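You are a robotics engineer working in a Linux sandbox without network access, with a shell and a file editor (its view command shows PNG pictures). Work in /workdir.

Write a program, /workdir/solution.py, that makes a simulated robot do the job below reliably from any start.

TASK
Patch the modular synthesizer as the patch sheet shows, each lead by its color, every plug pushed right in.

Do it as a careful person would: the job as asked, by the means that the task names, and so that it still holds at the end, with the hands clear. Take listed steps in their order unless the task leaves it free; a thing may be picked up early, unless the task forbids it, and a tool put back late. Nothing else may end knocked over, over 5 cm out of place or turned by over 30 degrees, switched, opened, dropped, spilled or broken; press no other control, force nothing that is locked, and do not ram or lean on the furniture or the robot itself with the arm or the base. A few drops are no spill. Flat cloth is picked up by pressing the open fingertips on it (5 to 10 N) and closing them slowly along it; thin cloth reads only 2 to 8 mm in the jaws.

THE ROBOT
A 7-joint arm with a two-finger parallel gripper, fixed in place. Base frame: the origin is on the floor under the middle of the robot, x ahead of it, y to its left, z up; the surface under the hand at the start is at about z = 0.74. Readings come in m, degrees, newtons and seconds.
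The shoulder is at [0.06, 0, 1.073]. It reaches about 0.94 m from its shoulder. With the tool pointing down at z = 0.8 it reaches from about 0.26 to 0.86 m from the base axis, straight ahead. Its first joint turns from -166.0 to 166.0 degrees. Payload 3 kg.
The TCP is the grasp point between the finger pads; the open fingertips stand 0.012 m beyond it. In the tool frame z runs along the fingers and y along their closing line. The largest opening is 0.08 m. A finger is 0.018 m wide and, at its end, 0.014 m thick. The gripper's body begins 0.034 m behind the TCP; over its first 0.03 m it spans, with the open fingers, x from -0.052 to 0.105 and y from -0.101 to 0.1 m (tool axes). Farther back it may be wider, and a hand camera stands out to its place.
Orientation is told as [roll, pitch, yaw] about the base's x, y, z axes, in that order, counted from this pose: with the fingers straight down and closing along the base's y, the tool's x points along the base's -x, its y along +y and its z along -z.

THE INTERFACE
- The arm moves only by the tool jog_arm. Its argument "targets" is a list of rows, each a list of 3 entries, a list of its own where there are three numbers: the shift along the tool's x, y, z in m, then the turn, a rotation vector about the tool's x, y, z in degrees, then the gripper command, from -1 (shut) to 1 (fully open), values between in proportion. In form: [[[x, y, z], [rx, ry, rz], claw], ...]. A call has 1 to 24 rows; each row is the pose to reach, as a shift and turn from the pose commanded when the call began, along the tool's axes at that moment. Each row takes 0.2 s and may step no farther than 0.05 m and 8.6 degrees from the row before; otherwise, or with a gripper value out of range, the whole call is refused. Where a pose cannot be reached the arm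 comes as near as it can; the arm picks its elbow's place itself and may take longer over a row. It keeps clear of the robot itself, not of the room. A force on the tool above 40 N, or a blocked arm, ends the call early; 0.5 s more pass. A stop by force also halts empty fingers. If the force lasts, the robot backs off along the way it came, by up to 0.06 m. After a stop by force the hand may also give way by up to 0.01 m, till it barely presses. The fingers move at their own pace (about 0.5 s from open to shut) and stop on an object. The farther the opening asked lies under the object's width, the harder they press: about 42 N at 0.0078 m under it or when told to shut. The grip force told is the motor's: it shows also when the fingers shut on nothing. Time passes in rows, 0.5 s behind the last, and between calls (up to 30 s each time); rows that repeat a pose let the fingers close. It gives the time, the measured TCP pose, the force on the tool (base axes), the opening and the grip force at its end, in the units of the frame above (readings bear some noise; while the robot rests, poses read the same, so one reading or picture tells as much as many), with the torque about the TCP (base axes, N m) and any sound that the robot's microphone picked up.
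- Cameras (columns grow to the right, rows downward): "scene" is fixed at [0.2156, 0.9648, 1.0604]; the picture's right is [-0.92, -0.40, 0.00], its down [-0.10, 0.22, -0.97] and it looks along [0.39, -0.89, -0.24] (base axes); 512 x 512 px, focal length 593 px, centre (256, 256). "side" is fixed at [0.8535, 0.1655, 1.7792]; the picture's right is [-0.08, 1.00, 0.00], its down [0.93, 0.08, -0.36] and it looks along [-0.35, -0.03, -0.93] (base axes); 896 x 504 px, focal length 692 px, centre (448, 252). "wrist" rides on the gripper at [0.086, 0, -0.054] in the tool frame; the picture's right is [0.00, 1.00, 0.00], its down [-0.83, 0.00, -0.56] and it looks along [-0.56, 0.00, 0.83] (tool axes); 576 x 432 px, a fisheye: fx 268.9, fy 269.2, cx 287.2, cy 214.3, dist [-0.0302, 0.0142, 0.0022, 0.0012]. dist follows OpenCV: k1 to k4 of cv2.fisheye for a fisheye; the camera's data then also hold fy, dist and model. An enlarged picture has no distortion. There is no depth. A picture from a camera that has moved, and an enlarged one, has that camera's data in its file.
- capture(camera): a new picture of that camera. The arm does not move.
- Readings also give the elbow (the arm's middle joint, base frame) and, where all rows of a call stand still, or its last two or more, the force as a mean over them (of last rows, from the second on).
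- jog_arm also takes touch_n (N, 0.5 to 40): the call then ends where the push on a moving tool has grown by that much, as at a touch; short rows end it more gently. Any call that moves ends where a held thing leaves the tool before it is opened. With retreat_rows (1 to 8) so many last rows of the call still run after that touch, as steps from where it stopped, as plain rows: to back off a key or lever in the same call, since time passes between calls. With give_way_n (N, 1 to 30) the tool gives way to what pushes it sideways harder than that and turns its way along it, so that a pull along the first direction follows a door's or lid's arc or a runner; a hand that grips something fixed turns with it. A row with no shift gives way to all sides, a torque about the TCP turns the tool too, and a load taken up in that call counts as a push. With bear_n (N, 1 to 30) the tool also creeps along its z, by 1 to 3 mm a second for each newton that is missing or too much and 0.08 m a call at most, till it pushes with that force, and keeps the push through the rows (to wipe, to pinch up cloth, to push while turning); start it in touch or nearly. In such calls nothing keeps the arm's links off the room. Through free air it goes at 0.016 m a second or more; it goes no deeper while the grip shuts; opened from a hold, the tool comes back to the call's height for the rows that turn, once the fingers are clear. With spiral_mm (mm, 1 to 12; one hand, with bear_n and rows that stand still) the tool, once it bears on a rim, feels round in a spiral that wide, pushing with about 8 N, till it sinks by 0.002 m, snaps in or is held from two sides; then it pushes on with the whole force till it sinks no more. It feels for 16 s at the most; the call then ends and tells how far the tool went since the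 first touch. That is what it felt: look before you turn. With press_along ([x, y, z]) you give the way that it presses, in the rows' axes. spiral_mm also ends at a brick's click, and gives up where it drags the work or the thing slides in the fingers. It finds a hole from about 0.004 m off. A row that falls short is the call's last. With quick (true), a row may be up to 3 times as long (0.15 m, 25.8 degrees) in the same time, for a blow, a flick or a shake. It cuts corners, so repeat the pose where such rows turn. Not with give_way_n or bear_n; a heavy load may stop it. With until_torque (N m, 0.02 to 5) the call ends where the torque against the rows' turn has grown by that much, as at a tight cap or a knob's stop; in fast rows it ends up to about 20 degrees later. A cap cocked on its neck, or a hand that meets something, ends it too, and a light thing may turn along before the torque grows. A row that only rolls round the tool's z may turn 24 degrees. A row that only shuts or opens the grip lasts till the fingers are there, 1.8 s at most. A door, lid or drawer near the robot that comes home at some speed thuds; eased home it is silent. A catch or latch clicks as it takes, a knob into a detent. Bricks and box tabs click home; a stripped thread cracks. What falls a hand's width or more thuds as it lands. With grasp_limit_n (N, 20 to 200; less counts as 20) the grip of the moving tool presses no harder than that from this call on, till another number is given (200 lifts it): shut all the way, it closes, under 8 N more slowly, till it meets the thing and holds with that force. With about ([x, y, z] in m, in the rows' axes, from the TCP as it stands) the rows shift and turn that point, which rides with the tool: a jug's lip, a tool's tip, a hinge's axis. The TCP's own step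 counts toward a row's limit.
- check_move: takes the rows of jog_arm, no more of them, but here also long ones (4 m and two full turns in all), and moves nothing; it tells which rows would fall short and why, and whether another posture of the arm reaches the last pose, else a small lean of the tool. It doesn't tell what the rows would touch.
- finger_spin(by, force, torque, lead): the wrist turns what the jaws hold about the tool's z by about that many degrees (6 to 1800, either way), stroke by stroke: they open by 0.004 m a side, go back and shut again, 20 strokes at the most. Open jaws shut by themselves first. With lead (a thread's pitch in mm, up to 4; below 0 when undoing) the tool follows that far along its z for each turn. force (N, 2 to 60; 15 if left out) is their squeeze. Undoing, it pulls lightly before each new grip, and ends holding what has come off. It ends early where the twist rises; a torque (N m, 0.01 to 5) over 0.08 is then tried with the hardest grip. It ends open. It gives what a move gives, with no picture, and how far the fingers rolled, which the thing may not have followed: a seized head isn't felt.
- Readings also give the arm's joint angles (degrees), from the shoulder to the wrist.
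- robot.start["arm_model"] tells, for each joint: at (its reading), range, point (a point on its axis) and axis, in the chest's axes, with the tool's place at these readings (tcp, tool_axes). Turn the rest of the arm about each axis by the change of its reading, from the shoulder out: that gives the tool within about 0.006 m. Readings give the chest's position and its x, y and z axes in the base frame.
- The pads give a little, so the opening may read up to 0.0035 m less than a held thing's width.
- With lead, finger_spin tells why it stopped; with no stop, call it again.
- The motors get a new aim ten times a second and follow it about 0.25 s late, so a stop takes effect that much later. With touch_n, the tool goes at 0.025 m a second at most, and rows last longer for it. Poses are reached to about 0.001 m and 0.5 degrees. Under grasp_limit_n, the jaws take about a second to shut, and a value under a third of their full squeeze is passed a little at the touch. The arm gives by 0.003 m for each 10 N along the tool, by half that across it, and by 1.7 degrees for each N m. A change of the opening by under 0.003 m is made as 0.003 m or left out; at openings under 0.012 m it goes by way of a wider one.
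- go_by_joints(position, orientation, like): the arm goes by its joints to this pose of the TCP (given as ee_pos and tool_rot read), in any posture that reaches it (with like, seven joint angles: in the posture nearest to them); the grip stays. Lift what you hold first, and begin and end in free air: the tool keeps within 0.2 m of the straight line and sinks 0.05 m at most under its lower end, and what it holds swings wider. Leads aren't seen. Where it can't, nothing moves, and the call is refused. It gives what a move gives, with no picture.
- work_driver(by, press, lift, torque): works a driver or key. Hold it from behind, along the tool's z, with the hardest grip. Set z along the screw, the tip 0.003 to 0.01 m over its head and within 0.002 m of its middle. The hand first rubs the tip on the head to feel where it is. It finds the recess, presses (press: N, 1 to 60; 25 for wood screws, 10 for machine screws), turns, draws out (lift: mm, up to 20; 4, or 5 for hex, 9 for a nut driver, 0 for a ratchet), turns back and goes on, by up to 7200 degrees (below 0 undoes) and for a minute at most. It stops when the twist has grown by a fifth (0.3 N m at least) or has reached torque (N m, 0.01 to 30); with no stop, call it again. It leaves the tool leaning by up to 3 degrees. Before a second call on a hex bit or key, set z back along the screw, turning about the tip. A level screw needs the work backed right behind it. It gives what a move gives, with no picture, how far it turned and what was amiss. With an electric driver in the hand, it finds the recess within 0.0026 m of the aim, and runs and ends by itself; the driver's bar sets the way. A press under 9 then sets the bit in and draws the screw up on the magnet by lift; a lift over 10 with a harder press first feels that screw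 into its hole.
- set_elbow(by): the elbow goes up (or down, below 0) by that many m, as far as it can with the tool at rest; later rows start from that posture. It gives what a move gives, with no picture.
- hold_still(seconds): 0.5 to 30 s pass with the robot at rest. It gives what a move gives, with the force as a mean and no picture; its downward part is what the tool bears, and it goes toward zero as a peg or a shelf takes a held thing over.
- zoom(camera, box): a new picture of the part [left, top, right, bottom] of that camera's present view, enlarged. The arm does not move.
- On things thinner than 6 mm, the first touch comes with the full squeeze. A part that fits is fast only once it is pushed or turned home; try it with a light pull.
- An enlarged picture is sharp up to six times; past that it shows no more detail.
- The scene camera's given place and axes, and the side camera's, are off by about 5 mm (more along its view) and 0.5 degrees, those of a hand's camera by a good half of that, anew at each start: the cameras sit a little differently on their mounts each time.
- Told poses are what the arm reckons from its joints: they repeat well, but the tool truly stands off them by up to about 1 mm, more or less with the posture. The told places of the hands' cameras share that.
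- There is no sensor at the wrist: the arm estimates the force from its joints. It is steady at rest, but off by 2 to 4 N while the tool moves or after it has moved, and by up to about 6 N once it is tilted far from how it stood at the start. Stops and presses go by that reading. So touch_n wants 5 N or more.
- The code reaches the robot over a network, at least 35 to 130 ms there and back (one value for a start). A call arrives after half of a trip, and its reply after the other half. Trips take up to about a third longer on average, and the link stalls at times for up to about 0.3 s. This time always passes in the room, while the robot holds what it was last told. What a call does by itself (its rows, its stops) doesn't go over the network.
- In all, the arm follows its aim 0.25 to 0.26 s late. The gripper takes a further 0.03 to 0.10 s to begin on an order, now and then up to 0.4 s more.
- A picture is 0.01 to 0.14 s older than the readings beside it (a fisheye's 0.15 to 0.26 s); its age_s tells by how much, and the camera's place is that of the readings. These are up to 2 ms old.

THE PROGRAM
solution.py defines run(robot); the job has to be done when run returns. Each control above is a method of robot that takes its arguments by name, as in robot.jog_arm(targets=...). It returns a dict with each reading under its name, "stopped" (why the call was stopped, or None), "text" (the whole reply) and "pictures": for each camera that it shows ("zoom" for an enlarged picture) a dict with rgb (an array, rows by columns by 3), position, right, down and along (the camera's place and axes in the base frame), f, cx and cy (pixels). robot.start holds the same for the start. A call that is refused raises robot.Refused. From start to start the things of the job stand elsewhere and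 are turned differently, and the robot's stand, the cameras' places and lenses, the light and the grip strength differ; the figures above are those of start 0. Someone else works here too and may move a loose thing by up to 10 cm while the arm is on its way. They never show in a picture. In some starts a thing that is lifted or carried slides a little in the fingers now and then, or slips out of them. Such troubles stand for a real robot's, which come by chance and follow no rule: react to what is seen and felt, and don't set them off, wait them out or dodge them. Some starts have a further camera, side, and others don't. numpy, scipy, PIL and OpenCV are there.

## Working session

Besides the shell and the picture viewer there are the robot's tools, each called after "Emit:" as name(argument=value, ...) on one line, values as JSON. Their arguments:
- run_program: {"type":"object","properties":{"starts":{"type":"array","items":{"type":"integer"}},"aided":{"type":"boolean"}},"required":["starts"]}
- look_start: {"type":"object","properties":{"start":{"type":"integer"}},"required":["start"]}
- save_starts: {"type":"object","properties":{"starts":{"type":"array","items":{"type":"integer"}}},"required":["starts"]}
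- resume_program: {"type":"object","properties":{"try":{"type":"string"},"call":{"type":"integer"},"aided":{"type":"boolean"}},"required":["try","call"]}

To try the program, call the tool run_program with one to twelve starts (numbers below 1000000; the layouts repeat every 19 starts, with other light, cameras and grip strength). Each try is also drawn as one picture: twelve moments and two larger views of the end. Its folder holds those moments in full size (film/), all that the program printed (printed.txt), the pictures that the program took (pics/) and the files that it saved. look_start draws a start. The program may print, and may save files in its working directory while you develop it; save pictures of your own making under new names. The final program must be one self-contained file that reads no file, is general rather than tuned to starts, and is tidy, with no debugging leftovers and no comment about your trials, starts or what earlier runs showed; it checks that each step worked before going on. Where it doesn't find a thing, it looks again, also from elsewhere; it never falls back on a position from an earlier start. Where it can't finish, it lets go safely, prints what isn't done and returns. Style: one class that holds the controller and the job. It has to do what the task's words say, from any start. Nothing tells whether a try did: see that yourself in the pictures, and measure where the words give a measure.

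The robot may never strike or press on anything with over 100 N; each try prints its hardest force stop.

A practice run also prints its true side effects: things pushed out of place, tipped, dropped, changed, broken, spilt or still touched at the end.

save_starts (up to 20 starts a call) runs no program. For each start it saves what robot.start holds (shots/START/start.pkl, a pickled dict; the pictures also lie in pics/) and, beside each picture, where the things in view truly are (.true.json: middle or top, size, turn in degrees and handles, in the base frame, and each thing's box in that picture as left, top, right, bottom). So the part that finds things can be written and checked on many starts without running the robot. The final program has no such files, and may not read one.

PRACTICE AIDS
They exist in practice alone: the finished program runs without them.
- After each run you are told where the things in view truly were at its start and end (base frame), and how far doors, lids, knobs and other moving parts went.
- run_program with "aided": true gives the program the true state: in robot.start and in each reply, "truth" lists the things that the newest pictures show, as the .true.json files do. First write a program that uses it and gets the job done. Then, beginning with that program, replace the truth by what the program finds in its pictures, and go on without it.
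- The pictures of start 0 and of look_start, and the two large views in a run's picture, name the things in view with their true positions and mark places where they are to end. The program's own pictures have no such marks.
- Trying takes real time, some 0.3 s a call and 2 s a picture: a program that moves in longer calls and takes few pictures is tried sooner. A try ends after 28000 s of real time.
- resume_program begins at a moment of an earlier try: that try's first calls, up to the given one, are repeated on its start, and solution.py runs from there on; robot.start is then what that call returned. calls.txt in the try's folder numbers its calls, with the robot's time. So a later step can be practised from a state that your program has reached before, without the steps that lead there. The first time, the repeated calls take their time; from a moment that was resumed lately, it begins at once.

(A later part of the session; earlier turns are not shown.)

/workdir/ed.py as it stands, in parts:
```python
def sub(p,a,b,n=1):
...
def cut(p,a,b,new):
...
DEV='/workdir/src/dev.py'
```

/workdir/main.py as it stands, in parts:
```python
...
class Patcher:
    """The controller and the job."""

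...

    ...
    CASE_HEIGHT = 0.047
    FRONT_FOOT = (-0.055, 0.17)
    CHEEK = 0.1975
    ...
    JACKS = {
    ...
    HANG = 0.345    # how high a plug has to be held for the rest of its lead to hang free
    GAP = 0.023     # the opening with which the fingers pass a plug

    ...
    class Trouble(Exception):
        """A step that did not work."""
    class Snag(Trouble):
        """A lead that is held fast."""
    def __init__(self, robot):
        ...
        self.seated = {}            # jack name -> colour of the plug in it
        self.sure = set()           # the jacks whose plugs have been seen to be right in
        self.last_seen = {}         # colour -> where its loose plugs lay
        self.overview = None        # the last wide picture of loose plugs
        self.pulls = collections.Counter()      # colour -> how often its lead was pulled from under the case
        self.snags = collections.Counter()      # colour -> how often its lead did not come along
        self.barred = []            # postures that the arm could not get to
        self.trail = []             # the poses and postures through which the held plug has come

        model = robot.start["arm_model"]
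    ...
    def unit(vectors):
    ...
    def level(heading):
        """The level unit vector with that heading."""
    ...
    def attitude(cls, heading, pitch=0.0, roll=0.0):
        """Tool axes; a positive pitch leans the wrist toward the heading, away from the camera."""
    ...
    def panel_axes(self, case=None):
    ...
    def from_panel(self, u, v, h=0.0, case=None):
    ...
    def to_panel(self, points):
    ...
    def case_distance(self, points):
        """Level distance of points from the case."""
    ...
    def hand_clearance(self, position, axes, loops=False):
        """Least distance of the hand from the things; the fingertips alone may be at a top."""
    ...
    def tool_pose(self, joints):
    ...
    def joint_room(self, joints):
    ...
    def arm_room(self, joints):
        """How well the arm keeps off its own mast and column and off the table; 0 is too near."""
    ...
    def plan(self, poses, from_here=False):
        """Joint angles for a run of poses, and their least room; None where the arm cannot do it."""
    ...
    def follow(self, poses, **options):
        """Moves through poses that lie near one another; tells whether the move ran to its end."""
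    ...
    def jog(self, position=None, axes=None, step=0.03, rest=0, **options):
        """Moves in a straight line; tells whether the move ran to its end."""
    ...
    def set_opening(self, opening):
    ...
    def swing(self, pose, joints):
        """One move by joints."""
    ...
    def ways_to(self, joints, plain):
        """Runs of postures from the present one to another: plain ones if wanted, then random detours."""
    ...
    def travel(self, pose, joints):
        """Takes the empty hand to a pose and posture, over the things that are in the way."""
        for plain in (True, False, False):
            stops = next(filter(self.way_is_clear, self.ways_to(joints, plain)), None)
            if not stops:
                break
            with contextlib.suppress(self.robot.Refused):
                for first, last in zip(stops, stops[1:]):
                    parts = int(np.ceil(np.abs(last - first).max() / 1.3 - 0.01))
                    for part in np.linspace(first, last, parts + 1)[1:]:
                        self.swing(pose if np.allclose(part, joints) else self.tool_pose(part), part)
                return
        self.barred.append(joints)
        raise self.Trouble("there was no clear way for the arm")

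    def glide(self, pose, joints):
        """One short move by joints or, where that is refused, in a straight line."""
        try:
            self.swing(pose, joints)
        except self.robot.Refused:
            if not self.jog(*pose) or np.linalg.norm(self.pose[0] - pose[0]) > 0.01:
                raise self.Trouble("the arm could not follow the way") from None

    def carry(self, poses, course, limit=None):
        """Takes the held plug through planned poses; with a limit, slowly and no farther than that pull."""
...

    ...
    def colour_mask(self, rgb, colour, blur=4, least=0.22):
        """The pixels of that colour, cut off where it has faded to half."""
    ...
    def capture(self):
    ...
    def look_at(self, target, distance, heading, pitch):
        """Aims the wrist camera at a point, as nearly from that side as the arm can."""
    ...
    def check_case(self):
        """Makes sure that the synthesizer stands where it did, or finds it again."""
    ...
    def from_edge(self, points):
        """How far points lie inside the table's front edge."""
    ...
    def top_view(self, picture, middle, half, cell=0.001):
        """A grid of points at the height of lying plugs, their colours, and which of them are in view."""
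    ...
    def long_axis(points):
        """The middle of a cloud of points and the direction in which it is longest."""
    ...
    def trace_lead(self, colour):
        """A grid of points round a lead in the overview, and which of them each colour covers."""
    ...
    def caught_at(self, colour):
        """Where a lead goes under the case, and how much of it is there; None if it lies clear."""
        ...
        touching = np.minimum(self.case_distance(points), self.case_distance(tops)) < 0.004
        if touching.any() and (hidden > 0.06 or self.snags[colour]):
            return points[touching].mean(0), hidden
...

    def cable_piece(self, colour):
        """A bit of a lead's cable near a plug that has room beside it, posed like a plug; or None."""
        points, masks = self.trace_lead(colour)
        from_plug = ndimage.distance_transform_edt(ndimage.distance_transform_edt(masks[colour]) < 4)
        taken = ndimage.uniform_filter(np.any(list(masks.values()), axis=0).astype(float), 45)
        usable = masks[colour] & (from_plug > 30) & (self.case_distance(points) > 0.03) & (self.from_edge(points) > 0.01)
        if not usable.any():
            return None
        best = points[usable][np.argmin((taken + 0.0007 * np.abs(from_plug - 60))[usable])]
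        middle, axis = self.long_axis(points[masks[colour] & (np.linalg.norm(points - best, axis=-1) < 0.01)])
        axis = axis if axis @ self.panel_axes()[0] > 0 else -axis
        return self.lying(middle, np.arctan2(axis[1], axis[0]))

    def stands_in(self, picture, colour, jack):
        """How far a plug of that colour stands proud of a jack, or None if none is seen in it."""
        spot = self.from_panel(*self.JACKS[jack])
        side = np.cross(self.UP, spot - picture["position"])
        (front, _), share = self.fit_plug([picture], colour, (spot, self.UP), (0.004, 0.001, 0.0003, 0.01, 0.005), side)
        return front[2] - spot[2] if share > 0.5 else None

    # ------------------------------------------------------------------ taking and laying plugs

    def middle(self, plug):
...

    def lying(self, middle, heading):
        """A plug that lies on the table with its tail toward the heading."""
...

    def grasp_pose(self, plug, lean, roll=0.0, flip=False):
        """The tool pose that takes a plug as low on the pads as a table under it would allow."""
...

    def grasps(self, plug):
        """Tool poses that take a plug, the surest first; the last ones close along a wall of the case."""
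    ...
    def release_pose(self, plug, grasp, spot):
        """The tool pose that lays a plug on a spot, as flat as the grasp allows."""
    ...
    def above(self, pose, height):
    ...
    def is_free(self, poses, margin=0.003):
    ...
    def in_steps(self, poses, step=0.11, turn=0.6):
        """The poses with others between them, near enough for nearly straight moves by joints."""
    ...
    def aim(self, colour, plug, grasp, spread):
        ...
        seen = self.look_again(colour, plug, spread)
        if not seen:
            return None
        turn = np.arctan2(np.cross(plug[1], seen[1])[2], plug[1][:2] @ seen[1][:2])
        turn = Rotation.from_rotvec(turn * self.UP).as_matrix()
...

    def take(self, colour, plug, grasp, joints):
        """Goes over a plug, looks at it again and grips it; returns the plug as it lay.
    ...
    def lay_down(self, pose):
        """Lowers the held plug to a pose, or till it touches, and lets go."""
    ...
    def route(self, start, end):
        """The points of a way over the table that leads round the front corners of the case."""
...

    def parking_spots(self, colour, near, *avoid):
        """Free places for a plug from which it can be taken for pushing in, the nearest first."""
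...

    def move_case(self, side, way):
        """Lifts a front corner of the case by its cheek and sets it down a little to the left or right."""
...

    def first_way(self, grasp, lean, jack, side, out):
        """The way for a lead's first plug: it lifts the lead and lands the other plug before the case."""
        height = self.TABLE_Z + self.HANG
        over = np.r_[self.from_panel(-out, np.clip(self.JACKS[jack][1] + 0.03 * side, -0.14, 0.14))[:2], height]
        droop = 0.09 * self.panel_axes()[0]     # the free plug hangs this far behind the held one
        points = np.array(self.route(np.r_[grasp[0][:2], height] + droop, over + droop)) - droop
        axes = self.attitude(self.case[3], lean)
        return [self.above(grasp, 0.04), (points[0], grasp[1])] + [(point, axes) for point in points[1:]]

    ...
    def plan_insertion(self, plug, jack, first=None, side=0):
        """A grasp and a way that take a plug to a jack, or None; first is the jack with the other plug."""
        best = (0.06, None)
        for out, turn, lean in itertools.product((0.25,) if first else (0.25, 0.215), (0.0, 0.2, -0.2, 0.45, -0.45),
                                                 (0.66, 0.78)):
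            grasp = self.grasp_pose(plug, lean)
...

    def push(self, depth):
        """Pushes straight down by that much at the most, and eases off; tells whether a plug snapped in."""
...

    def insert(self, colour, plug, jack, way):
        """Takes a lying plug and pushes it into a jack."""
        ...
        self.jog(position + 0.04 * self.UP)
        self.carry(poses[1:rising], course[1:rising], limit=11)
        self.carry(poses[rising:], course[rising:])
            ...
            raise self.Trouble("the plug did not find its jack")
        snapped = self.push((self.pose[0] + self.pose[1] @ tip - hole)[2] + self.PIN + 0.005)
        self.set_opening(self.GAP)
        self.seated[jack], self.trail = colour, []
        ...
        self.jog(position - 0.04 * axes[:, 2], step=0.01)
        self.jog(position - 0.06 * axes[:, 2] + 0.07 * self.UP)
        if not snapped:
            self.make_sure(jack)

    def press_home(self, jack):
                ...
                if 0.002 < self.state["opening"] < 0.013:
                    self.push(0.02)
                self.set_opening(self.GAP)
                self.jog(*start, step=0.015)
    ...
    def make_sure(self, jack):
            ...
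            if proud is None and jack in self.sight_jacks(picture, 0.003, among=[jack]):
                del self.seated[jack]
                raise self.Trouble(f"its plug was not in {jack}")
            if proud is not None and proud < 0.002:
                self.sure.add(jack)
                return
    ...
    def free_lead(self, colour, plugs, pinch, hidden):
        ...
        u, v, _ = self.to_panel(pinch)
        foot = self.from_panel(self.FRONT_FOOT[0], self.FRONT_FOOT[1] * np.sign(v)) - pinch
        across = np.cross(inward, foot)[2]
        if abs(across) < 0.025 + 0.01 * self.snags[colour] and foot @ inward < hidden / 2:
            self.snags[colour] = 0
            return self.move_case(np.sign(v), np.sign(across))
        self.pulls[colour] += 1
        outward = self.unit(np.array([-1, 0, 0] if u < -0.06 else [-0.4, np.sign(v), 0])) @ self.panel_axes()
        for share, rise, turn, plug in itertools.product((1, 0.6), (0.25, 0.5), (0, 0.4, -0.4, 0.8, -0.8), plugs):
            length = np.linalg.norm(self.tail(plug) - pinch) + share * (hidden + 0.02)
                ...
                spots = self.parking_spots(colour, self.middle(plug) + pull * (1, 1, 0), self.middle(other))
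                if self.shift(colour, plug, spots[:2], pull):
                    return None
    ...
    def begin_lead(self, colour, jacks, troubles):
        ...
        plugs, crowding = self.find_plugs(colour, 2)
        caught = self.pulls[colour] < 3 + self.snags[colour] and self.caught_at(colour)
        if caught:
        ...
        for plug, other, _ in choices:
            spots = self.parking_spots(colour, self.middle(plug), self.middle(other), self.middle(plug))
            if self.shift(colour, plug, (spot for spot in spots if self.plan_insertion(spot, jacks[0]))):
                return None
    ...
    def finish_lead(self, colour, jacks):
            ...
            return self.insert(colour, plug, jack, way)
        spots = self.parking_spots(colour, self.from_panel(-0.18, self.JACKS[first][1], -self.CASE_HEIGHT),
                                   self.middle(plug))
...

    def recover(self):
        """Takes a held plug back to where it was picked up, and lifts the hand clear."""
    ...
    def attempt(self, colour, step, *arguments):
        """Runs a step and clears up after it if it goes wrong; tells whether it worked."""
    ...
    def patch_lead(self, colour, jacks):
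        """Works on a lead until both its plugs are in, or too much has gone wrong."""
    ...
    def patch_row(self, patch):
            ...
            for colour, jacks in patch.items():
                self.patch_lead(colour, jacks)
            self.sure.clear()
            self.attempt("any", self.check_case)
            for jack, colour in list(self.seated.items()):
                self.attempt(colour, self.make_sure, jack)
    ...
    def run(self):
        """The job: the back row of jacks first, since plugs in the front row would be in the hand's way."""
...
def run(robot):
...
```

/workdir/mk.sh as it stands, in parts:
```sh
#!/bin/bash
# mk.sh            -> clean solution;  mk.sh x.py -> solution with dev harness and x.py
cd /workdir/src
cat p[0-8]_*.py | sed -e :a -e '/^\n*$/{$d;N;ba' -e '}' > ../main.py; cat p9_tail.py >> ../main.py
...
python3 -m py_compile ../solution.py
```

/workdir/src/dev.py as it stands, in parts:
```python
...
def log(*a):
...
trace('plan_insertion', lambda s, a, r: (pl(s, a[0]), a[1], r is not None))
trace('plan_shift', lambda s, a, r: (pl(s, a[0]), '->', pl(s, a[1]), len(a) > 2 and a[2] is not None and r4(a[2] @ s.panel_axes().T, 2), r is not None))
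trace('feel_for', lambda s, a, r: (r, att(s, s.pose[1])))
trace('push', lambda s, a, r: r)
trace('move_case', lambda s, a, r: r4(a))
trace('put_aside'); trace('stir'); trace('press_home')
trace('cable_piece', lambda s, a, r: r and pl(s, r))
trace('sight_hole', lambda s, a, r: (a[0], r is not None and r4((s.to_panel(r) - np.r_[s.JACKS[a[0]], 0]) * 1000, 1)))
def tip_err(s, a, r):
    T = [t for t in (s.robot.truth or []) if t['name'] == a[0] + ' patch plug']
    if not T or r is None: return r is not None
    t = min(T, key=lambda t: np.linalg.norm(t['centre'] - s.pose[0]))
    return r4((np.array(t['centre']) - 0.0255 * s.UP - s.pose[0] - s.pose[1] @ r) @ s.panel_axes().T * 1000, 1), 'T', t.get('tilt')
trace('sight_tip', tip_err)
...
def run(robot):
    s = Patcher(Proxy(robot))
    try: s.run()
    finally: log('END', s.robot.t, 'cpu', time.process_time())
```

Emit:
run_program(starts=[17])

```text
start 17: the program ran to its end; ended at 86 s after 63 calls; force stops 0; side effects: none; picture: runs/025_start17/film.png
truly, at the start (base frame, m): yellow patch lead middle [0.631, 0.44, 0.743]; yellow patch plug middle [0.583, 0.343, 0.746], turned -16.0 degrees; yellow patch plug middle [0.62, 0.333, 0.746], turned -16.0 degrees; green patch lead middle [0.225, 0.797, 0.743]; green patch plug middle [0.117, 0.802, 0.746], turned -83.0 degrees; green patch plug middle [0.122, 0.764, 0.746], turned -83.0 degrees; red patch lead middle [0.609, 0.293, 0.743]; red patch plug middle [0.518, 0.231, 0.746], turned -28.0 degrees; red patch plug middle [0.551, 0.214, 0.746], turned -28.0 degrees; blue patch lead middle [0.251, 0.624, 0.743]; blue patch plug middle [0.165, 0.559, 0.746], turned -43.0 degrees; blue patch plug middle [0.192, 0.533, 0.746], turned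 -43.0 degrees; purple patch lead middle [0.787, 0.319, 0.743]; purple patch plug middle [0.699, 0.256, 0.746], turned -44.0 degrees; purple patch plug middle [0.727, 0.229, 0.746], turned -44.0 degrees; modular synthesizer middle [0.414, 0.563, 0.77], turned -39.0 degrees
truly, at the end (base frame, m): yellow patch lead middle [0.631, 0.44, 0.743]; yellow patch plug middle [0.583, 0.343, 0.746], turned -16.0 degrees; yellow patch plug middle [0.62, 0.333, 0.746], turned -16.0 degrees; green patch lead middle [0.225, 0.797, 0.743]; green patch plug middle [0.117, 0.802, 0.746], turned -83.0 degrees; green patch plug middle [0.122, 0.764, 0.746], turned -83.0 degrees; red patch lead middle [0.609, 0.293, 0.743]; red patch plug middle [0.518, 0.231, 0.746], turned -28.0 degrees; red patch plug middle [0.551, 0.214, 0.746], turned -28.0 degrees; blue patch lead middle [0.251, 0.624, 0.743]; blue patch plug middle [0.165, 0.559, 0.746], turned -43.0 degrees; blue patch plug middle [0.192, 0.533, 0.746], turned -43.0 degrees; purple patch lead middle [0.787, 0.319, 0.743]; purple patch plug middle [0.699, 0.256, 0.746], turned -44.0 degrees; purple patch plug middle [0.727, 0.229, 0.746], turned -44.0 degrees; modular synthesizer middle [0.414, 0.563, 0.77], turned -39.0 degrees
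```

```bash
cd /workdir; grep UP runs/025_start17/log.txt; ls runs/025_start17
```

```text
UP 0.1 -0.3 0.1865679128029849
UP eye [-0.3009, 0.1, -0.043]
UP 0.1 -0.3 0.21060985639844487
UP eye [-0.3001, 0.1001, -0.0342]
UP 0.0 -0.32 0.057345698589566396
UP eye [-0.3205, -0.0001, -0.0427]
UP 0.0 -0.32 0.2312461049991148
UP eye [-0.3211, -0.0499, -0.042]
calls.txt
film
film.png
log.txt
pics
printed.txt
solution.py
under.png
```

View /workdir/runs/025_start17/under.png

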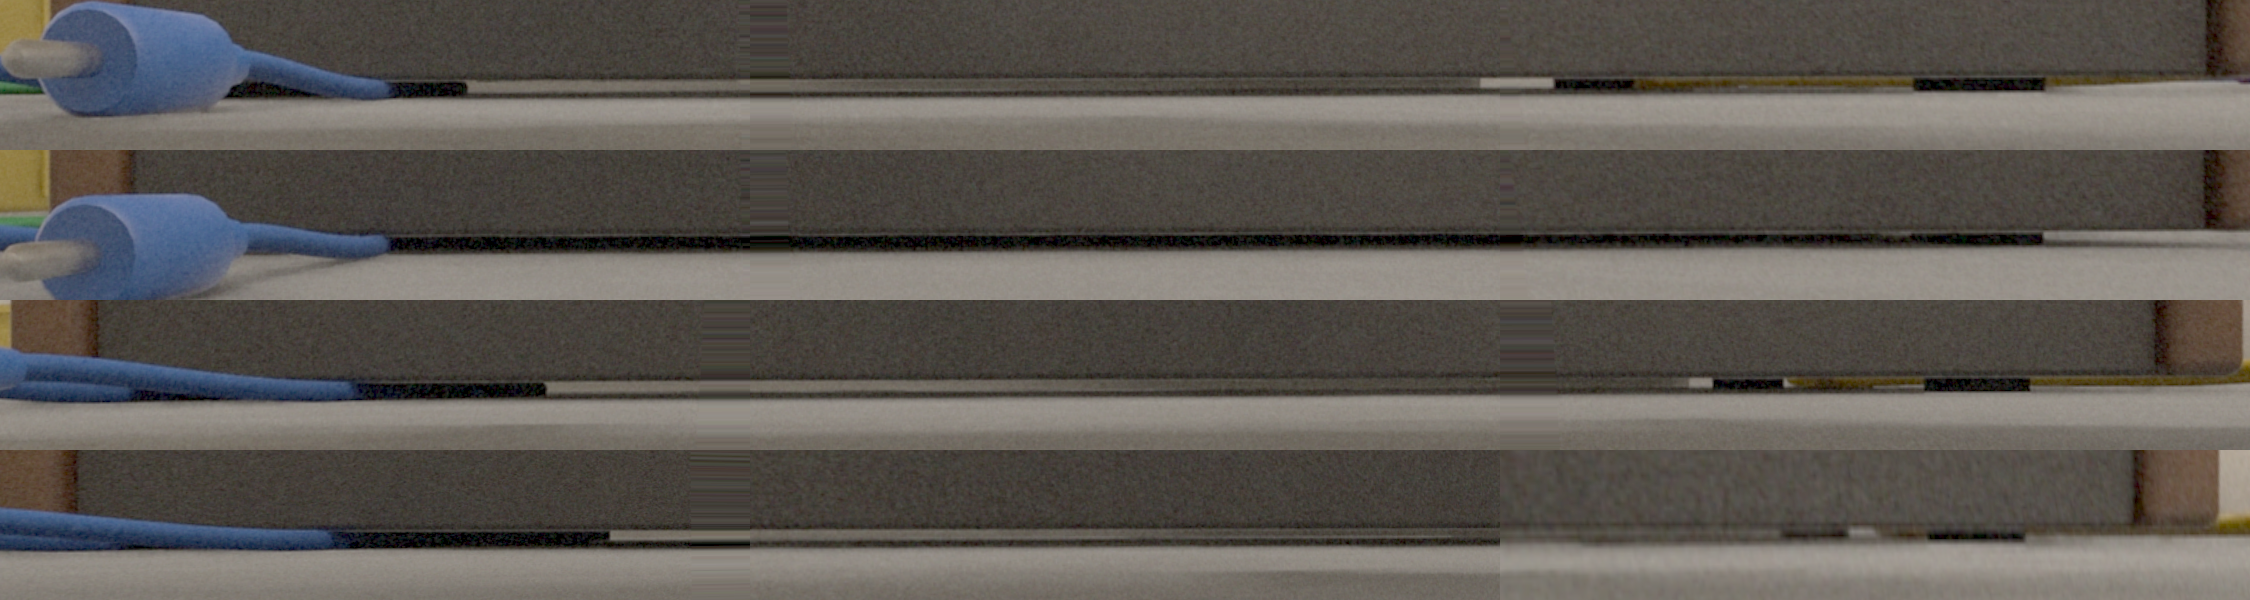

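```bash
cd /workdir; for s in 8 5 11 17; do echo == $s; grep '^stands_in' runs/023_start$s/log.txt | sed "s/.*), //; s/)//" | tr '\n' ' '; echo; done; grep -B4 -A12 '^push False' runs/023_start8/log.txt | sed 's/ q\[.*\]//' | cut -c1-170 | grep -v 'go_'; grep '^stands_in' runs/023_start8/log.txt | tail -10
```

```text
== 8
-0.21  -0.15  0.97  -0.19  -0.05  -0.05  1.53  -0.29  -0.5  1.13  0.1  -0.02  0.11  -0.21  1.61  -0.26  -0.05  
== 5
2.23  1.95  7.83  -0.04  4.76  4.72  4.27  4.54  -0.15  -0.45  1.36  0.04  0.32  -0.27  1.16  0.25  1.81  0.04  0.39  -0.23  1.17  0.41  -0.21  1.79  -0.44  1.47  0.08  0.25  -0.11  0.93  0.46  -0.22  3.31  -0.12  -0.13  
== 11
3.37  -0.41  4.69  4.29  0.14  5.43  5.79  5.65  5.74  5.14  4.81  4.28  4.29  3.77  3.16  0.14  -0.35  0.06  5.7  5.38  5.4  5.45  5.0  4.93  0.23  -0.2  -0.09  4.41  4.18  4.19  4.03  4.29  4.15  1.76  -0.2  -0.28  5.59  5.4  5.07  6.08  4.95  5.13  0.07  -0.19  -0.06  0.07  0.38  0.06  1.46  
== 17
4.97  4.86  4.93  5.46  4.85  0.41  0.41  0.12  0.59  0.31  -0.35  0.23  0.05  -0.15  2.52  1.13  0.14  -0.01  -0.33  0.22  -0.04  1.78  -0.08  
   [620] jog t873.6 p[0.2615, 0.496, 0.8129] r[0.2, -52.2, 48.8] F[-3.0, -0.3, -1.7] op0.0107 stopped in row 12: the force on the tool changed by as much 
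feel_for (True, [0, -52, 0]) 
   [621] jog t877.6 p[0.2611, 0.4958, 0.8067] r[0.0, -52.9, 48.9] F[-1.9, -2.4, 16.7] op0.0107 
   [622] jog t878.9 p[0.2612, 0.4959, 0.8067] r[0.1, -52.6, 48.8] F[-2.3, -1.6, 7.9] op0.0107 
push False 
   [623] jog t880.7 p[0.2612, 0.4959, 0.8067] r[0.1, -52.6, 48.8] F[-3.2, 0.0, 0.3] op0.0228 
   [624] jog t882.3 p[0.2407, 0.4719, 0.8282] r[0.0, -52.6, 48.8] F[-1.8, 2.3, 0.0] op0.0228 
   [625] jog t883.6 p[0.2302, 0.46, 0.9132] r[0.1, -52.4, 48.9] F[-1.7, 0.6, -0.7] op0.0228 
   [629] zoom
stands_in (('green', 'SEQUENCER GATE'), 1.53) 
finish_lead ========== 
   [630] jog t890.4 p[0.234, 0.4254, 0.906] r[-0.1, -22.8, 66.0] F[-1.7, 0.9, -0.4] op0.0801 
   [633] capture
stands_in (('yellow', 'OSCILLATOR PITCH'), -0.29) 
stands_in (('yellow', 'SEQUENCER PITCH'), -0.5) 
stands_in (('blue', 'FILTER OUT'), 1.13) 
stands_in (('blue', 'AMPLIFIER IN'), 0.1) 
stands_in (('red', 'OSCILLATOR RAMP'), -0.02) 
stands_in (('red', 'FILTER IN'), 0.11) 
stands_in (('green', 'ENVELOPE GATE'), -0.21) 
stands_in (('green', 'SEQUENCER GATE'), 1.61) 
stands_in (('purple', 'ENVELOPE OUT'), -0.26) 
stands_in (('purple', 'AMPLIFIER LEVEL'), -0.05) 
```

```bash
cd /workdir; cp -r src src_bak2; cat ed.py; cat > e8.py <<'EOF'
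from ed import *
sub(H, "FRONT_FOOT = (-0.055, 0.17)", "FRONT_FOOT = (-0.05, 0.17)")
sub(H, """        self.sure = set()           # the jacks whose plugs have been seen to be right in
""", """        self.firm = set()           # the jacks whose plugs have snapped in or borne the hardest push
        self.sure = set()           # the jacks whose plugs have also been seen to be right in
        self.case_home = None       # where the case stood before it was moved off a lead
""")
sub(H, """        self.pulls = collections.Counter()      # colour -> how often its lead was pulled from under the case
""", """        self.pulls = collections.Counter()      # colour -> tries to get its lead from under the case
        self.shifts = collections.Counter()     # colour -> how often its second plug was laid anew
""")
sub(H, "        self.barred = []            # postures that the arm could not get to\n", "")
sub(H, """        self.trail = []             # the poses and postures through which the held plug has come
""", """        self.barred = collections.deque(maxlen=4)   # postures that the arm could not get to
        self.trail = []             # the poses and postures through which the held plug has come
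""")

cut(A, '''        for plain in (True, False, False):
            stops = next(''', '''    def glide''', '''        for plain in (True, False, False):
            stops = next(filter(self.way_is_clear, self.ways_to(joints, plain)), None)
            if stops:
                with contextlib.suppress(self.robot.Refused):
                    for first, last in zip(stops, stops[1:]):
                        parts = int(np.ceil(np.abs(last - first).max() / 1.3 - 0.01))
                        for part in np.linspace(first, last, parts + 1)[1:]:
                            self.swing(pose if np.allclose(part, joints) else self.tool_pose(part), part)
                    return
            if not self.unfold() and not stops:
                break
        self.barred.append(joints)
        raise self.Trouble("there was no clear way for the arm")

    def unfold(self):
        """Takes the hand up and away from the robot if the arm is cramped; tells whether it did."""
        position, axes = self.pose
        goal = position + 0.06 * (self.UP + self.unit(position * (1, 1, 0)))
        cramped = self.joint_room(self.joints)[3] < 0.25 or self.arm_room(self.joints[None])[0] < 0.03
        return bool(cramped and self.hand_clearance(goal, axes) > 0.01 and self.jog(goal))

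''')
cut(A, '''    def carry(self''', None, '''    def carry(self, poses, course, gently=False):
        """Takes the held plug through planned poses; gently, it goes slowly and gives up at a light pull."""
        unloaded = np.array(self.state["wrist_force"])
        for pose, joints in zip(poses, course):
            self.trail.append((self.pose, self.joints))
            if gently:
                self.jog(*pose, touch_n=12)
                if "force" in (self.state["stopped"] or "") or np.linalg.norm(self.state["wrist_force"] - unloaded) > 6.5:
                    raise self.Snag("the lead did not come along")
            if np.linalg.norm(self.pose[0] - pose[0]) > 0.005 or np.abs(self.joints - joints).max() > 0.1:
                self.glide(pose, joints)
            if self.state["opening"] < 0.001:
                raise self.Trouble("the lead slipped out of the fingers")
            if np.linalg.norm(self.state["wrist_force"]) > 18:
                raise self.Snag("the lead caught on something")

''')

sub(G, "if touching.any() and (hidden > 0.06 or self.snags[colour]):", "if touching.any() and (hidden > 0.025 or self.pulls[colour] == 1 or self.snags[colour]):") if False else None
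sub(G, "(hidden > 0.06 or self.snags[colour])", "(hidden > 0.028 or self.snags[colour])")
cut(G, '''    def cable_piece''', '''    def stands_in''', '''    def cable_piece(self, colour):
        """A bit of a lead's cable with room beside it, posed like a plug; or None.

        It lies near the table's edge if the lead hangs over that, and else near a plug.
        """
        points, masks = self.trace_lead(colour)
        inside = self.from_edge(points)
        if (masks[colour] & (inside < -0.002)).sum() > 10:
            off = 3 * inside
        else:
            from_plug = ndimage.distance_transform_edt(ndimage.distance_transform_edt(masks[colour]) < 4) / 1000
            off = np.where(from_plug > 0.03, 0.7 * np.abs(from_plug - 0.06), 1)
        taken = ndimage.uniform_filter(np.any(list(masks.values()), axis=0).astype(float), 45)
        usable = masks[colour] & (off < 1) & (self.case_distance(points) > 0.03) & (inside > 0.012)
        if not usable.any():
            return None
        best = points[usable][np.argmin((taken + off)[usable])]
        middle, axis = self.long_axis(points[masks[colour] & (np.linalg.norm(points - best, axis=-1) < 0.01)])
        axis = axis if axis @ self.panel_axes()[0] > 0 else -axis
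        return self.lying(middle, np.arctan2(axis[1], axis[0]))

''')

cut(D, '''    def lying(self''', '''    def grasp_pose''', '''    def lying(self, middle, heading, tilt=0.0):
        """A plug on the table with its tail toward the heading; a tilted one stands on its pin."""
        axis = self.level(heading) * np.cos(tilt) + self.UP * np.sin(tilt)
        height = max(self.BARREL, (self.PIN + self.HOLD) * np.sin(tilt) + 0.002)
        return np.r_[middle[:2], self.TABLE_Z + height] - self.HOLD * axis, axis

''')
sub(D, '''        if not seen:
            return None
        turn = np.arctan2(''', '''        if not seen or seen[1] @ plug[1] < np.cos(0.4):
            return None
        turn = np.arctan2(''')
cut(D, '''    def parking_spots''', '''    def move_case''', '''    def parking_spots(self, colour, near, *avoid, gap=0.125):
        """Free places for a plug, about that gap or more from the case, the nearest first."""
        points, rgb, seen = self.top_view(self.overview, self.from_panel(-0.1, 0), 0.6, 0.002)
        taken = np.any([self.colour_mask(rgb, each, 1) for each in self.HUES if each != colour], axis=0)
        room = ndimage.distance_transform_edt(~(taken & seen & (self.case_distance(points) > 0.005))) * 0.002
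        points, room = points[::3, ::3].reshape(-1, 3), room[::3, ::3].ravel()
        costs = (np.linalg.norm(points - near, axis=1) + 5 * np.maximum(0, 0.04 - room)
                 + 6 * np.maximum(0, 0.055 - self.from_edge(points))
                 + 5 * np.maximum(0, gap - self.case_distance(points))
                 + sum(5 * np.maximum(0, 0.06 - np.linalg.norm(points - place, axis=1)) for place in avoid)
                 + 2 * np.maximum(0, self.to_panel(points)[:, 0] + 0.06)
                 + 3 * np.maximum(0, np.hypot(*points.T[:2]) - 0.68))
        spots = []
        for point in points[np.argsort(costs)[:1500]]:
            if len(spots) < 5 and self.from_edge(point) > 0.035 and all(
                    np.linalg.norm(point - spot) > 0.04 for spot in spots):
                spots.append(point)
        return spots

    def plan_shift(self, plug, spot, pull=None, high=False):
        """A grasp and a way that take a plug to a spot, or None.

        With a pull, the plug first makes that shift. A high way lifts the cable off the table, and comes
        down tail first.
        """
        for grasp in self.grasps(plug):
            end = self.release_pose(plug, grasp, spot)
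            if not self.is_free([grasp, end]):
                continue
            if high:
                ahead = (end[0] - 0.09 * self.unit(spot[1] * (1, 1, 0)), end[1])
                poses = self.in_steps([self.above(grasp, 0.04), self.above(grasp, 0.14), self.above(ahead, 0.17),
                                       self.above(end, 0.03)])
            else:
                start = [self.above(grasp, 0.04)] if pull is None else self.in_steps(
                    [self.above(grasp, 0.012), (grasp[0] + pull, grasp[1])], 0.04)
                way = self.route(start[-1][0], np.r_[end[0][:2], max(grasp[0][2], end[0][2]) + 0.04])
                poses = start + self.in_steps([(point, grasp[1]) for point in way[:-1]] + [(way[-1], end[1])])[1:]
            if self.is_free(poses):
                course, room = self.plan([self.above(grasp, self.OVER), grasp, *poses, end])
                if room > (0.1 if pull is None else 0.2):
                    return grasp, course[0], poses, course[2:-1], end
        return None

    def shift(self, colour, plug, spots, pull=None, high=False, by_cable=False):
        """Carries a plug to the first of the spots to which there is a way; tells whether there was one."""
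        way = next(filter(None, (self.plan_shift(plug, spot, pull, high) for spot in spots)), None)
        if way:
            grasp, joints, poses, course, end = way
            self.take(None if by_cable else colour, plug, grasp, joints)
            self.jog(self.pose[0] + (poses[0][0][2] - self.pose[0][2]) * self.UP)
            self.carry(poses[1:], course[1:], gently=pull is not None)
            self.lay_down(end)
            self.last_seen[colour] = (self.middle(plug) + 2 * end[0]) / 3
        return bool(way)

    def ready(self, spots, tilt=0.0):
        """Plugs on those spots with their tails toward the back, as they are best taken for pushing in."""
        return [self.lying(spot, self.case[3], tilt) for spot in spots]

''')
cut(D, '''    def move_case''', None, '''    def move_case(self, side, distance):
        """Lifts a front corner of the case by its cheek and pushes the case that far toward its other end."""
        back, left, _ = self.panel_axes()
        grasp = (self.from_panel(-0.09, side * self.CHEEK, -0.016), self.attitude(self.case[3]))
        course, _ = self.plan([self.above(grasp, 0.08), grasp, (grasp[0] - side * distance * left, grasp[1])])
        if not course:
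            raise self.Trouble("the corner of the case was out of reach")
        self.set_opening(self.GAP)
        self.travel(self.above(grasp, 0.08), course[0])
        self.jog(*grasp, step=0.005, rest=2, touch_n=8)
        self.jog(grasp[0] + 0.02 * back, step=0.001, rest=2, touch_n=5)
        self.set_opening(0.0)
        if not 0.011 < self.state["opening"] < 0.017:
            raise self.Trouble("the fingers did not get the cheek of the case")
        position, axes = self.pose
        far = distance + 0.007      # the arm gives by this much
        steps = [(0, 0.008), (0, 0.016), (0, 0.02), *zip(np.linspace(0, far, 8)[1:], np.linspace(0.02, 0.023, 7)),
                 (far, 0.023), (far, 0.014), (far - 0.004, 0.008)]
        self.follow([(position - side * aside * left + up * self.UP, axes) for aside, up in steps])
        if self.state["wrist_force"][2] < -6:
            self.jog(self.pose[0] - 0.01 * self.UP, step=0.002, touch_n=7)
        self.set_opening(self.GAP)
        self.jog(self.pose[0] - 0.01 * back)
        self.jog(self.pose[0] + 0.1 * self.UP)

    def put_case_back(self):
        """Takes the case back to where it stood before it was moved off a lead."""
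        for _ in range(3):
            self.check_case()
            off = self.to_panel(self.case_home)[1]
            if abs(off) < 0.015:
                break
            self.move_case(-np.sign(off), min(abs(off), 0.06))
        self.case_home = None

''')

sub(I, '''    def first_way(self, grasp, lean, jack, side, out):
        """The way for a lead's first plug: it lifts the lead and lands the other plug before the case."""
        height = self.TABLE_Z + self.HANG
        over = np.r_[self.from_panel(-out, np.clip(self.JACKS[jack][1] + 0.03 * side, -0.14, 0.14))[:2], height]
        droop = 0.09 * self.panel_axes()[0]     # the free plug hangs this far behind the held one
        points = np.array(self.route(np.r_[grasp[0][:2], height] + droop, over + droop)) - droop
''', '''    def first_way(self, grasp, lean, jack, side, out):
        """The way for a lead's first plug: it lifts the lead and lands the other plug before the case."""
        height = self.TABLE_Z + self.HANG
        v = np.clip(self.JACKS[jack][1] + 0.03 * side, -0.14, 0.14)
        over = np.r_[self.from_panel(-np.clip(self.from_edge(self.from_panel(0, v)) - 0.08, 0.125, out), v)[:2], height]
        droop = 0.09 * self.panel_axes()[0]     # the free plug hangs this far behind the held one
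        points = np.array(self.route(np.r_[grasp[0][:2], height] + droop, over)) - droop
''')
sub(I, '''itertools.product((0.25,) if first else (0.25, 0.215), (0.0, 0.2, -0.2, 0.45, -0.45),
                                                 (0.66, 0.78)):''', '''itertools.product((0.16,) if first else (0.16, 0.125), (0.0, 0.2, -0.2, 0.45, -0.45),
                                                 (0.66, 0.78, 0.56)):''')
cut(I, '''    def push(self''', '''    def insert(self''', '''    def push(self, floor):
        """Pushes straight down, harder by steps but not below that height; tells whether a plug snapped in."""
        for depth in [self.pose[0][2] - floor + 0.003] + [0.002] * 8:
            whole = self.jog(self.pose[0] - depth * self.UP, step=0.001, rest=2)
            snapped = "snap" in self.state["text"]
            if snapped or not whole or self.pose[0][2] < floor or self.state["wrist_force"][2] > 34:
                break
        self.jog(self.pose[0] + 0.00022 * max(0, self.state["wrist_force"][2] - 3) * self.UP, rest=2)
        return snapped

    def put_aside(self, colour, plug, grasp, jack):
        """Takes the held plug from over the panel, back along its way at first, to a free spot before the case."""
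        self.jog(self.pose[0] + 0.05 * self.UP, step=0.005)
        v = self.JACKS[jack][1]
        second = colour in self.seated.values()
        near = self.from_panel(-0.15, v - (0 if second else 0.12 * np.sign(v)), -self.CASE_HEIGHT)
        others = [] if second else [self.from_panel(-0.14, v, -self.CASE_HEIGHT)]
        spots = self.ready(self.parking_spots(colour, near, *others, gap=0.07), self.LEANING * second)
        for _ in range(3):
            self.glide(*self.trail.pop())
            for spot in spots:
                end = self.release_pose(plug, grasp, spot)
                poses = self.in_steps([self.pose, self.above(end, 0.14), self.above(end, 0.04)])[1:]
                course, _ = self.plan([*poses, end], from_here=True)
                if course and self.is_free([*poses, end]):
                    self.carry(poses, course)
                    self.last_seen[colour] = end[0]
                    return self.lay_down(end)
        return None

''')
sub(I, "self.carry(poses[1:rising], course[1:rising], limit=11)", "self.carry(poses[1:rising], course[1:rising], gently=True)")
sub(I, '''        snapped = self.push((self.pose[0] + self.pose[1] @ tip - hole)[2] + self.PIN + 0.005)
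''', '''        if self.push((hole - self.pose[1] @ tip)[2] - self.PIN - 0.002):
            self.firm.add(jack)
''')
sub(I, '''        self.jog(position - 0.06 * axes[:, 2] + 0.07 * self.UP)
        if not snapped:
''', '''        self.jog(position - 0.045 * axes[:, 2] + 0.08 * self.UP)
        if jack not in self.firm:
''')
sub(I, '''                    self.push(0.02)
''', '''                    self.push(grasp[0][2] - 0.011)
                    self.firm.add(jack)
''')
sub(I, '''                del self.seated[jack]
''', '''                del self.seated[jack]
                self.firm.discard(jack)
''')
sub(I, '''            if proud is not None and proud < 0.002:
''', '''            if proud is not None and proud < 0.0022 and jack in self.firm:
''')
sub(H, "    GAP = 0.023 ", "    LEANING = 0.47  # the tilt of a plug that stands on its pin, held up by the arch of its cable\n    GAP = 0.023 ")

cut(J, '''        foot = self.from_panel(self.FRONT''', '''        outward =''', '''        foot = self.from_panel(self.FRONT_FOOT[0], self.FRONT_FOOT[1] * np.sign(v)) - pinch
        outside = np.cross(inward, foot)[2] * np.sign(v)
        in_loop = not self.pulls[colour] and abs(outside) < 0.025 and foot @ inward < hidden / 2
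        self.pulls[colour] += 1
        if in_loop or self.snags.pop(colour, 0):
            self.case_home = self.case[:3] if self.case_home is None else self.case_home
            return self.move_case(np.sign(v), 0.04 + np.clip(outside, -0.005, 0.02))
''')
sub(J, "if self.shift(colour, plug, spots[:2], pull):", "if self.shift(colour, plug, self.ready(spots[:2]), pull):")
sub(J, "caught = self.pulls[colour] < 3 + self.snags[colour] and", "caught = self.pulls[colour] < 4 + 3 * self.snags[colour] and")
sub(J, '''            spots = self.parking_spots(colour, self.middle(plug), self.middle(other), self.middle(plug))
''', '''            spots = self.ready(self.parking_spots(colour, self.middle(plug), self.middle(other), self.middle(plug)))
''')
cut(J, '''        spots = self.parking_spots(colour, self.from_panel(-0.18''', '''    def recover''', '''        self.shifts[colour] += 1
        near = self.from_panel(-0.145, self.JACKS[first][1], -self.CASE_HEIGHT)
        leaning = self.ready(self.parking_spots(colour, near, gap=0.06)[:3], self.LEANING)
        flat = self.ready(self.parking_spots(colour, near, self.middle(plug), gap=0.11))
        spots = flat + leaning if self.shifts[colour] % 3 == 0 else leaning + flat
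        spots.sort(key=lambda spot: not self.plan_insertion(spot, jack, first))
        if not (self.shift(colour, plug, spots[:4], high=True) or self.shift(colour, plug, flat)):
            raise self.Trouble("no way was found to take the plug")
        return None

    def stir(self, colour):
        """Drags a lead aside by its cable, or lifts it back over the table's edge."""
        place = self.last_seen.setdefault(colour, self.from_panel(-0.14, 0, -self.CASE_HEIGHT))
        self.look_at(place, 0.32, self.case[3], 0.4)
        self.overview = self.capture()
        piece = self.cable_piece(colour)
        if not piece or colour not in self.seated.values() and self.caught_at(colour):
            return
        middle = self.middle(piece)
        if self.from_edge(middle) < 0.03:
            spots = self.parking_spots(colour, middle + 0.1 * self.panel_axes()[0], gap=0.06)
            sideways = [self.lying(spot, self.case[3] + turn) for spot in spots[:2] for turn in (1.4, -1.4)]
            self.shift(colour, piece, sideways, high=True, by_cable=True)
        else:
            spots = self.parking_spots(colour, middle + 0.1 * self.unit(middle - place), middle, place)
            self.shift(colour, piece, self.ready(spots), by_cable=True)

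''')
sub(J, '''                self.patch_lead(colour, jacks)
''', '''                self.patch_lead(colour, jacks)
                if self.case_home is not None:
                    self.attempt(colour, self.put_case_back)
''')
sub(DEV, "trace('put_aside'); trace('stir'); trace('press_home')", "trace('put_aside'); trace('stir'); trace('press_home'); trace('put_case_back'); trace('unfold', lambda s, a, r: r)")
sub(DEV, "trace('push', lambda s, a, r: r)", "trace('push', lambda s, a, r: r)\n_attempt = Patcher.attempt\nclass Enough(BaseException): pass\nLIMIT = 5\ndef attempt(s, *a):\n    ok = _attempt(s, *a)\n    s.bad = getattr(s, 'bad', 0) + (not ok)\n    if s.bad >= LIMIT: raise Enough()\n    return ok\nPatcher.attempt = attempt")
sub(DEV, "    try: s.run()\n", "    try: s.run()\n    except Enough: log('GAVE UP')\n")
sub(DEV, "len(a) > 2 and a[2] is not None and r4(a[2] @ s.panel_axes().T, 2), r is not None))", "a[3] and 'high' or a[2] is not None and r4(a[2] @ s.panel_axes().T, 2), r is not None))")
EOF
python3 e8.py && ./mk.sh x0.py && python3 -m pyflakes main.py 2>/dev/null; grep -n 'parking_spots' src/p*.py | cut -c1-150
```

```text
def sub(p,a,b,n=1):
    s=open(p).read(); assert a in s,(p,a); open(p,'w').write(s.replace(a,b))
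def cut(p,a,b,new):
    s=open(p).read(); i=s.index(a); j=s.index(b,i) if b else len(s); open(p,'w').write(s[:i]+new+s[j:])
H,A,C,S,G,D,I,J=('/workdir/src/'+f+'.py' for f in 'p0_head p1_arm p2_cam p3_synth p4_plug p5_hand p6_insert p7_job'.split())
DEV='/workdir/src/dev.py'
src/p5_hand.py:115:    def parking_spots(self, colour, near, *avoid, gap=0.125):
src/p6_insert.py:98:        spots = self.ready(self.parking_spots(colour, near, *others, gap=0.07), self.LEANING * second)
src/p7_job.py:22:                spots = self.parking_spots(colour, self.middle(plug) + pull * (1, 1, 0), self.middle(other))
src/p7_job.py:43:            spots = self.ready(self.parking_spots(colour, self.middle(plug), self.middle(other), self.middle(plug)))
src/p7_job.py:57:        leaning = self.ready(self.parking_spots(colour, near, gap=0.06)[:3], self.LEANING)
src/p7_job.py:58:        flat = self.ready(self.parking_spots(colour, near, self.middle(plug), gap=0.11))
src/p7_job.py:75:            spots = self.parking_spots(colour, middle + 0.1 * self.panel_axes()[0], gap=0.06)
src/p7_job.py:79:            spots = self.parking_spots(colour, middle + 0.1 * self.unit(middle - place), middle, place)
```

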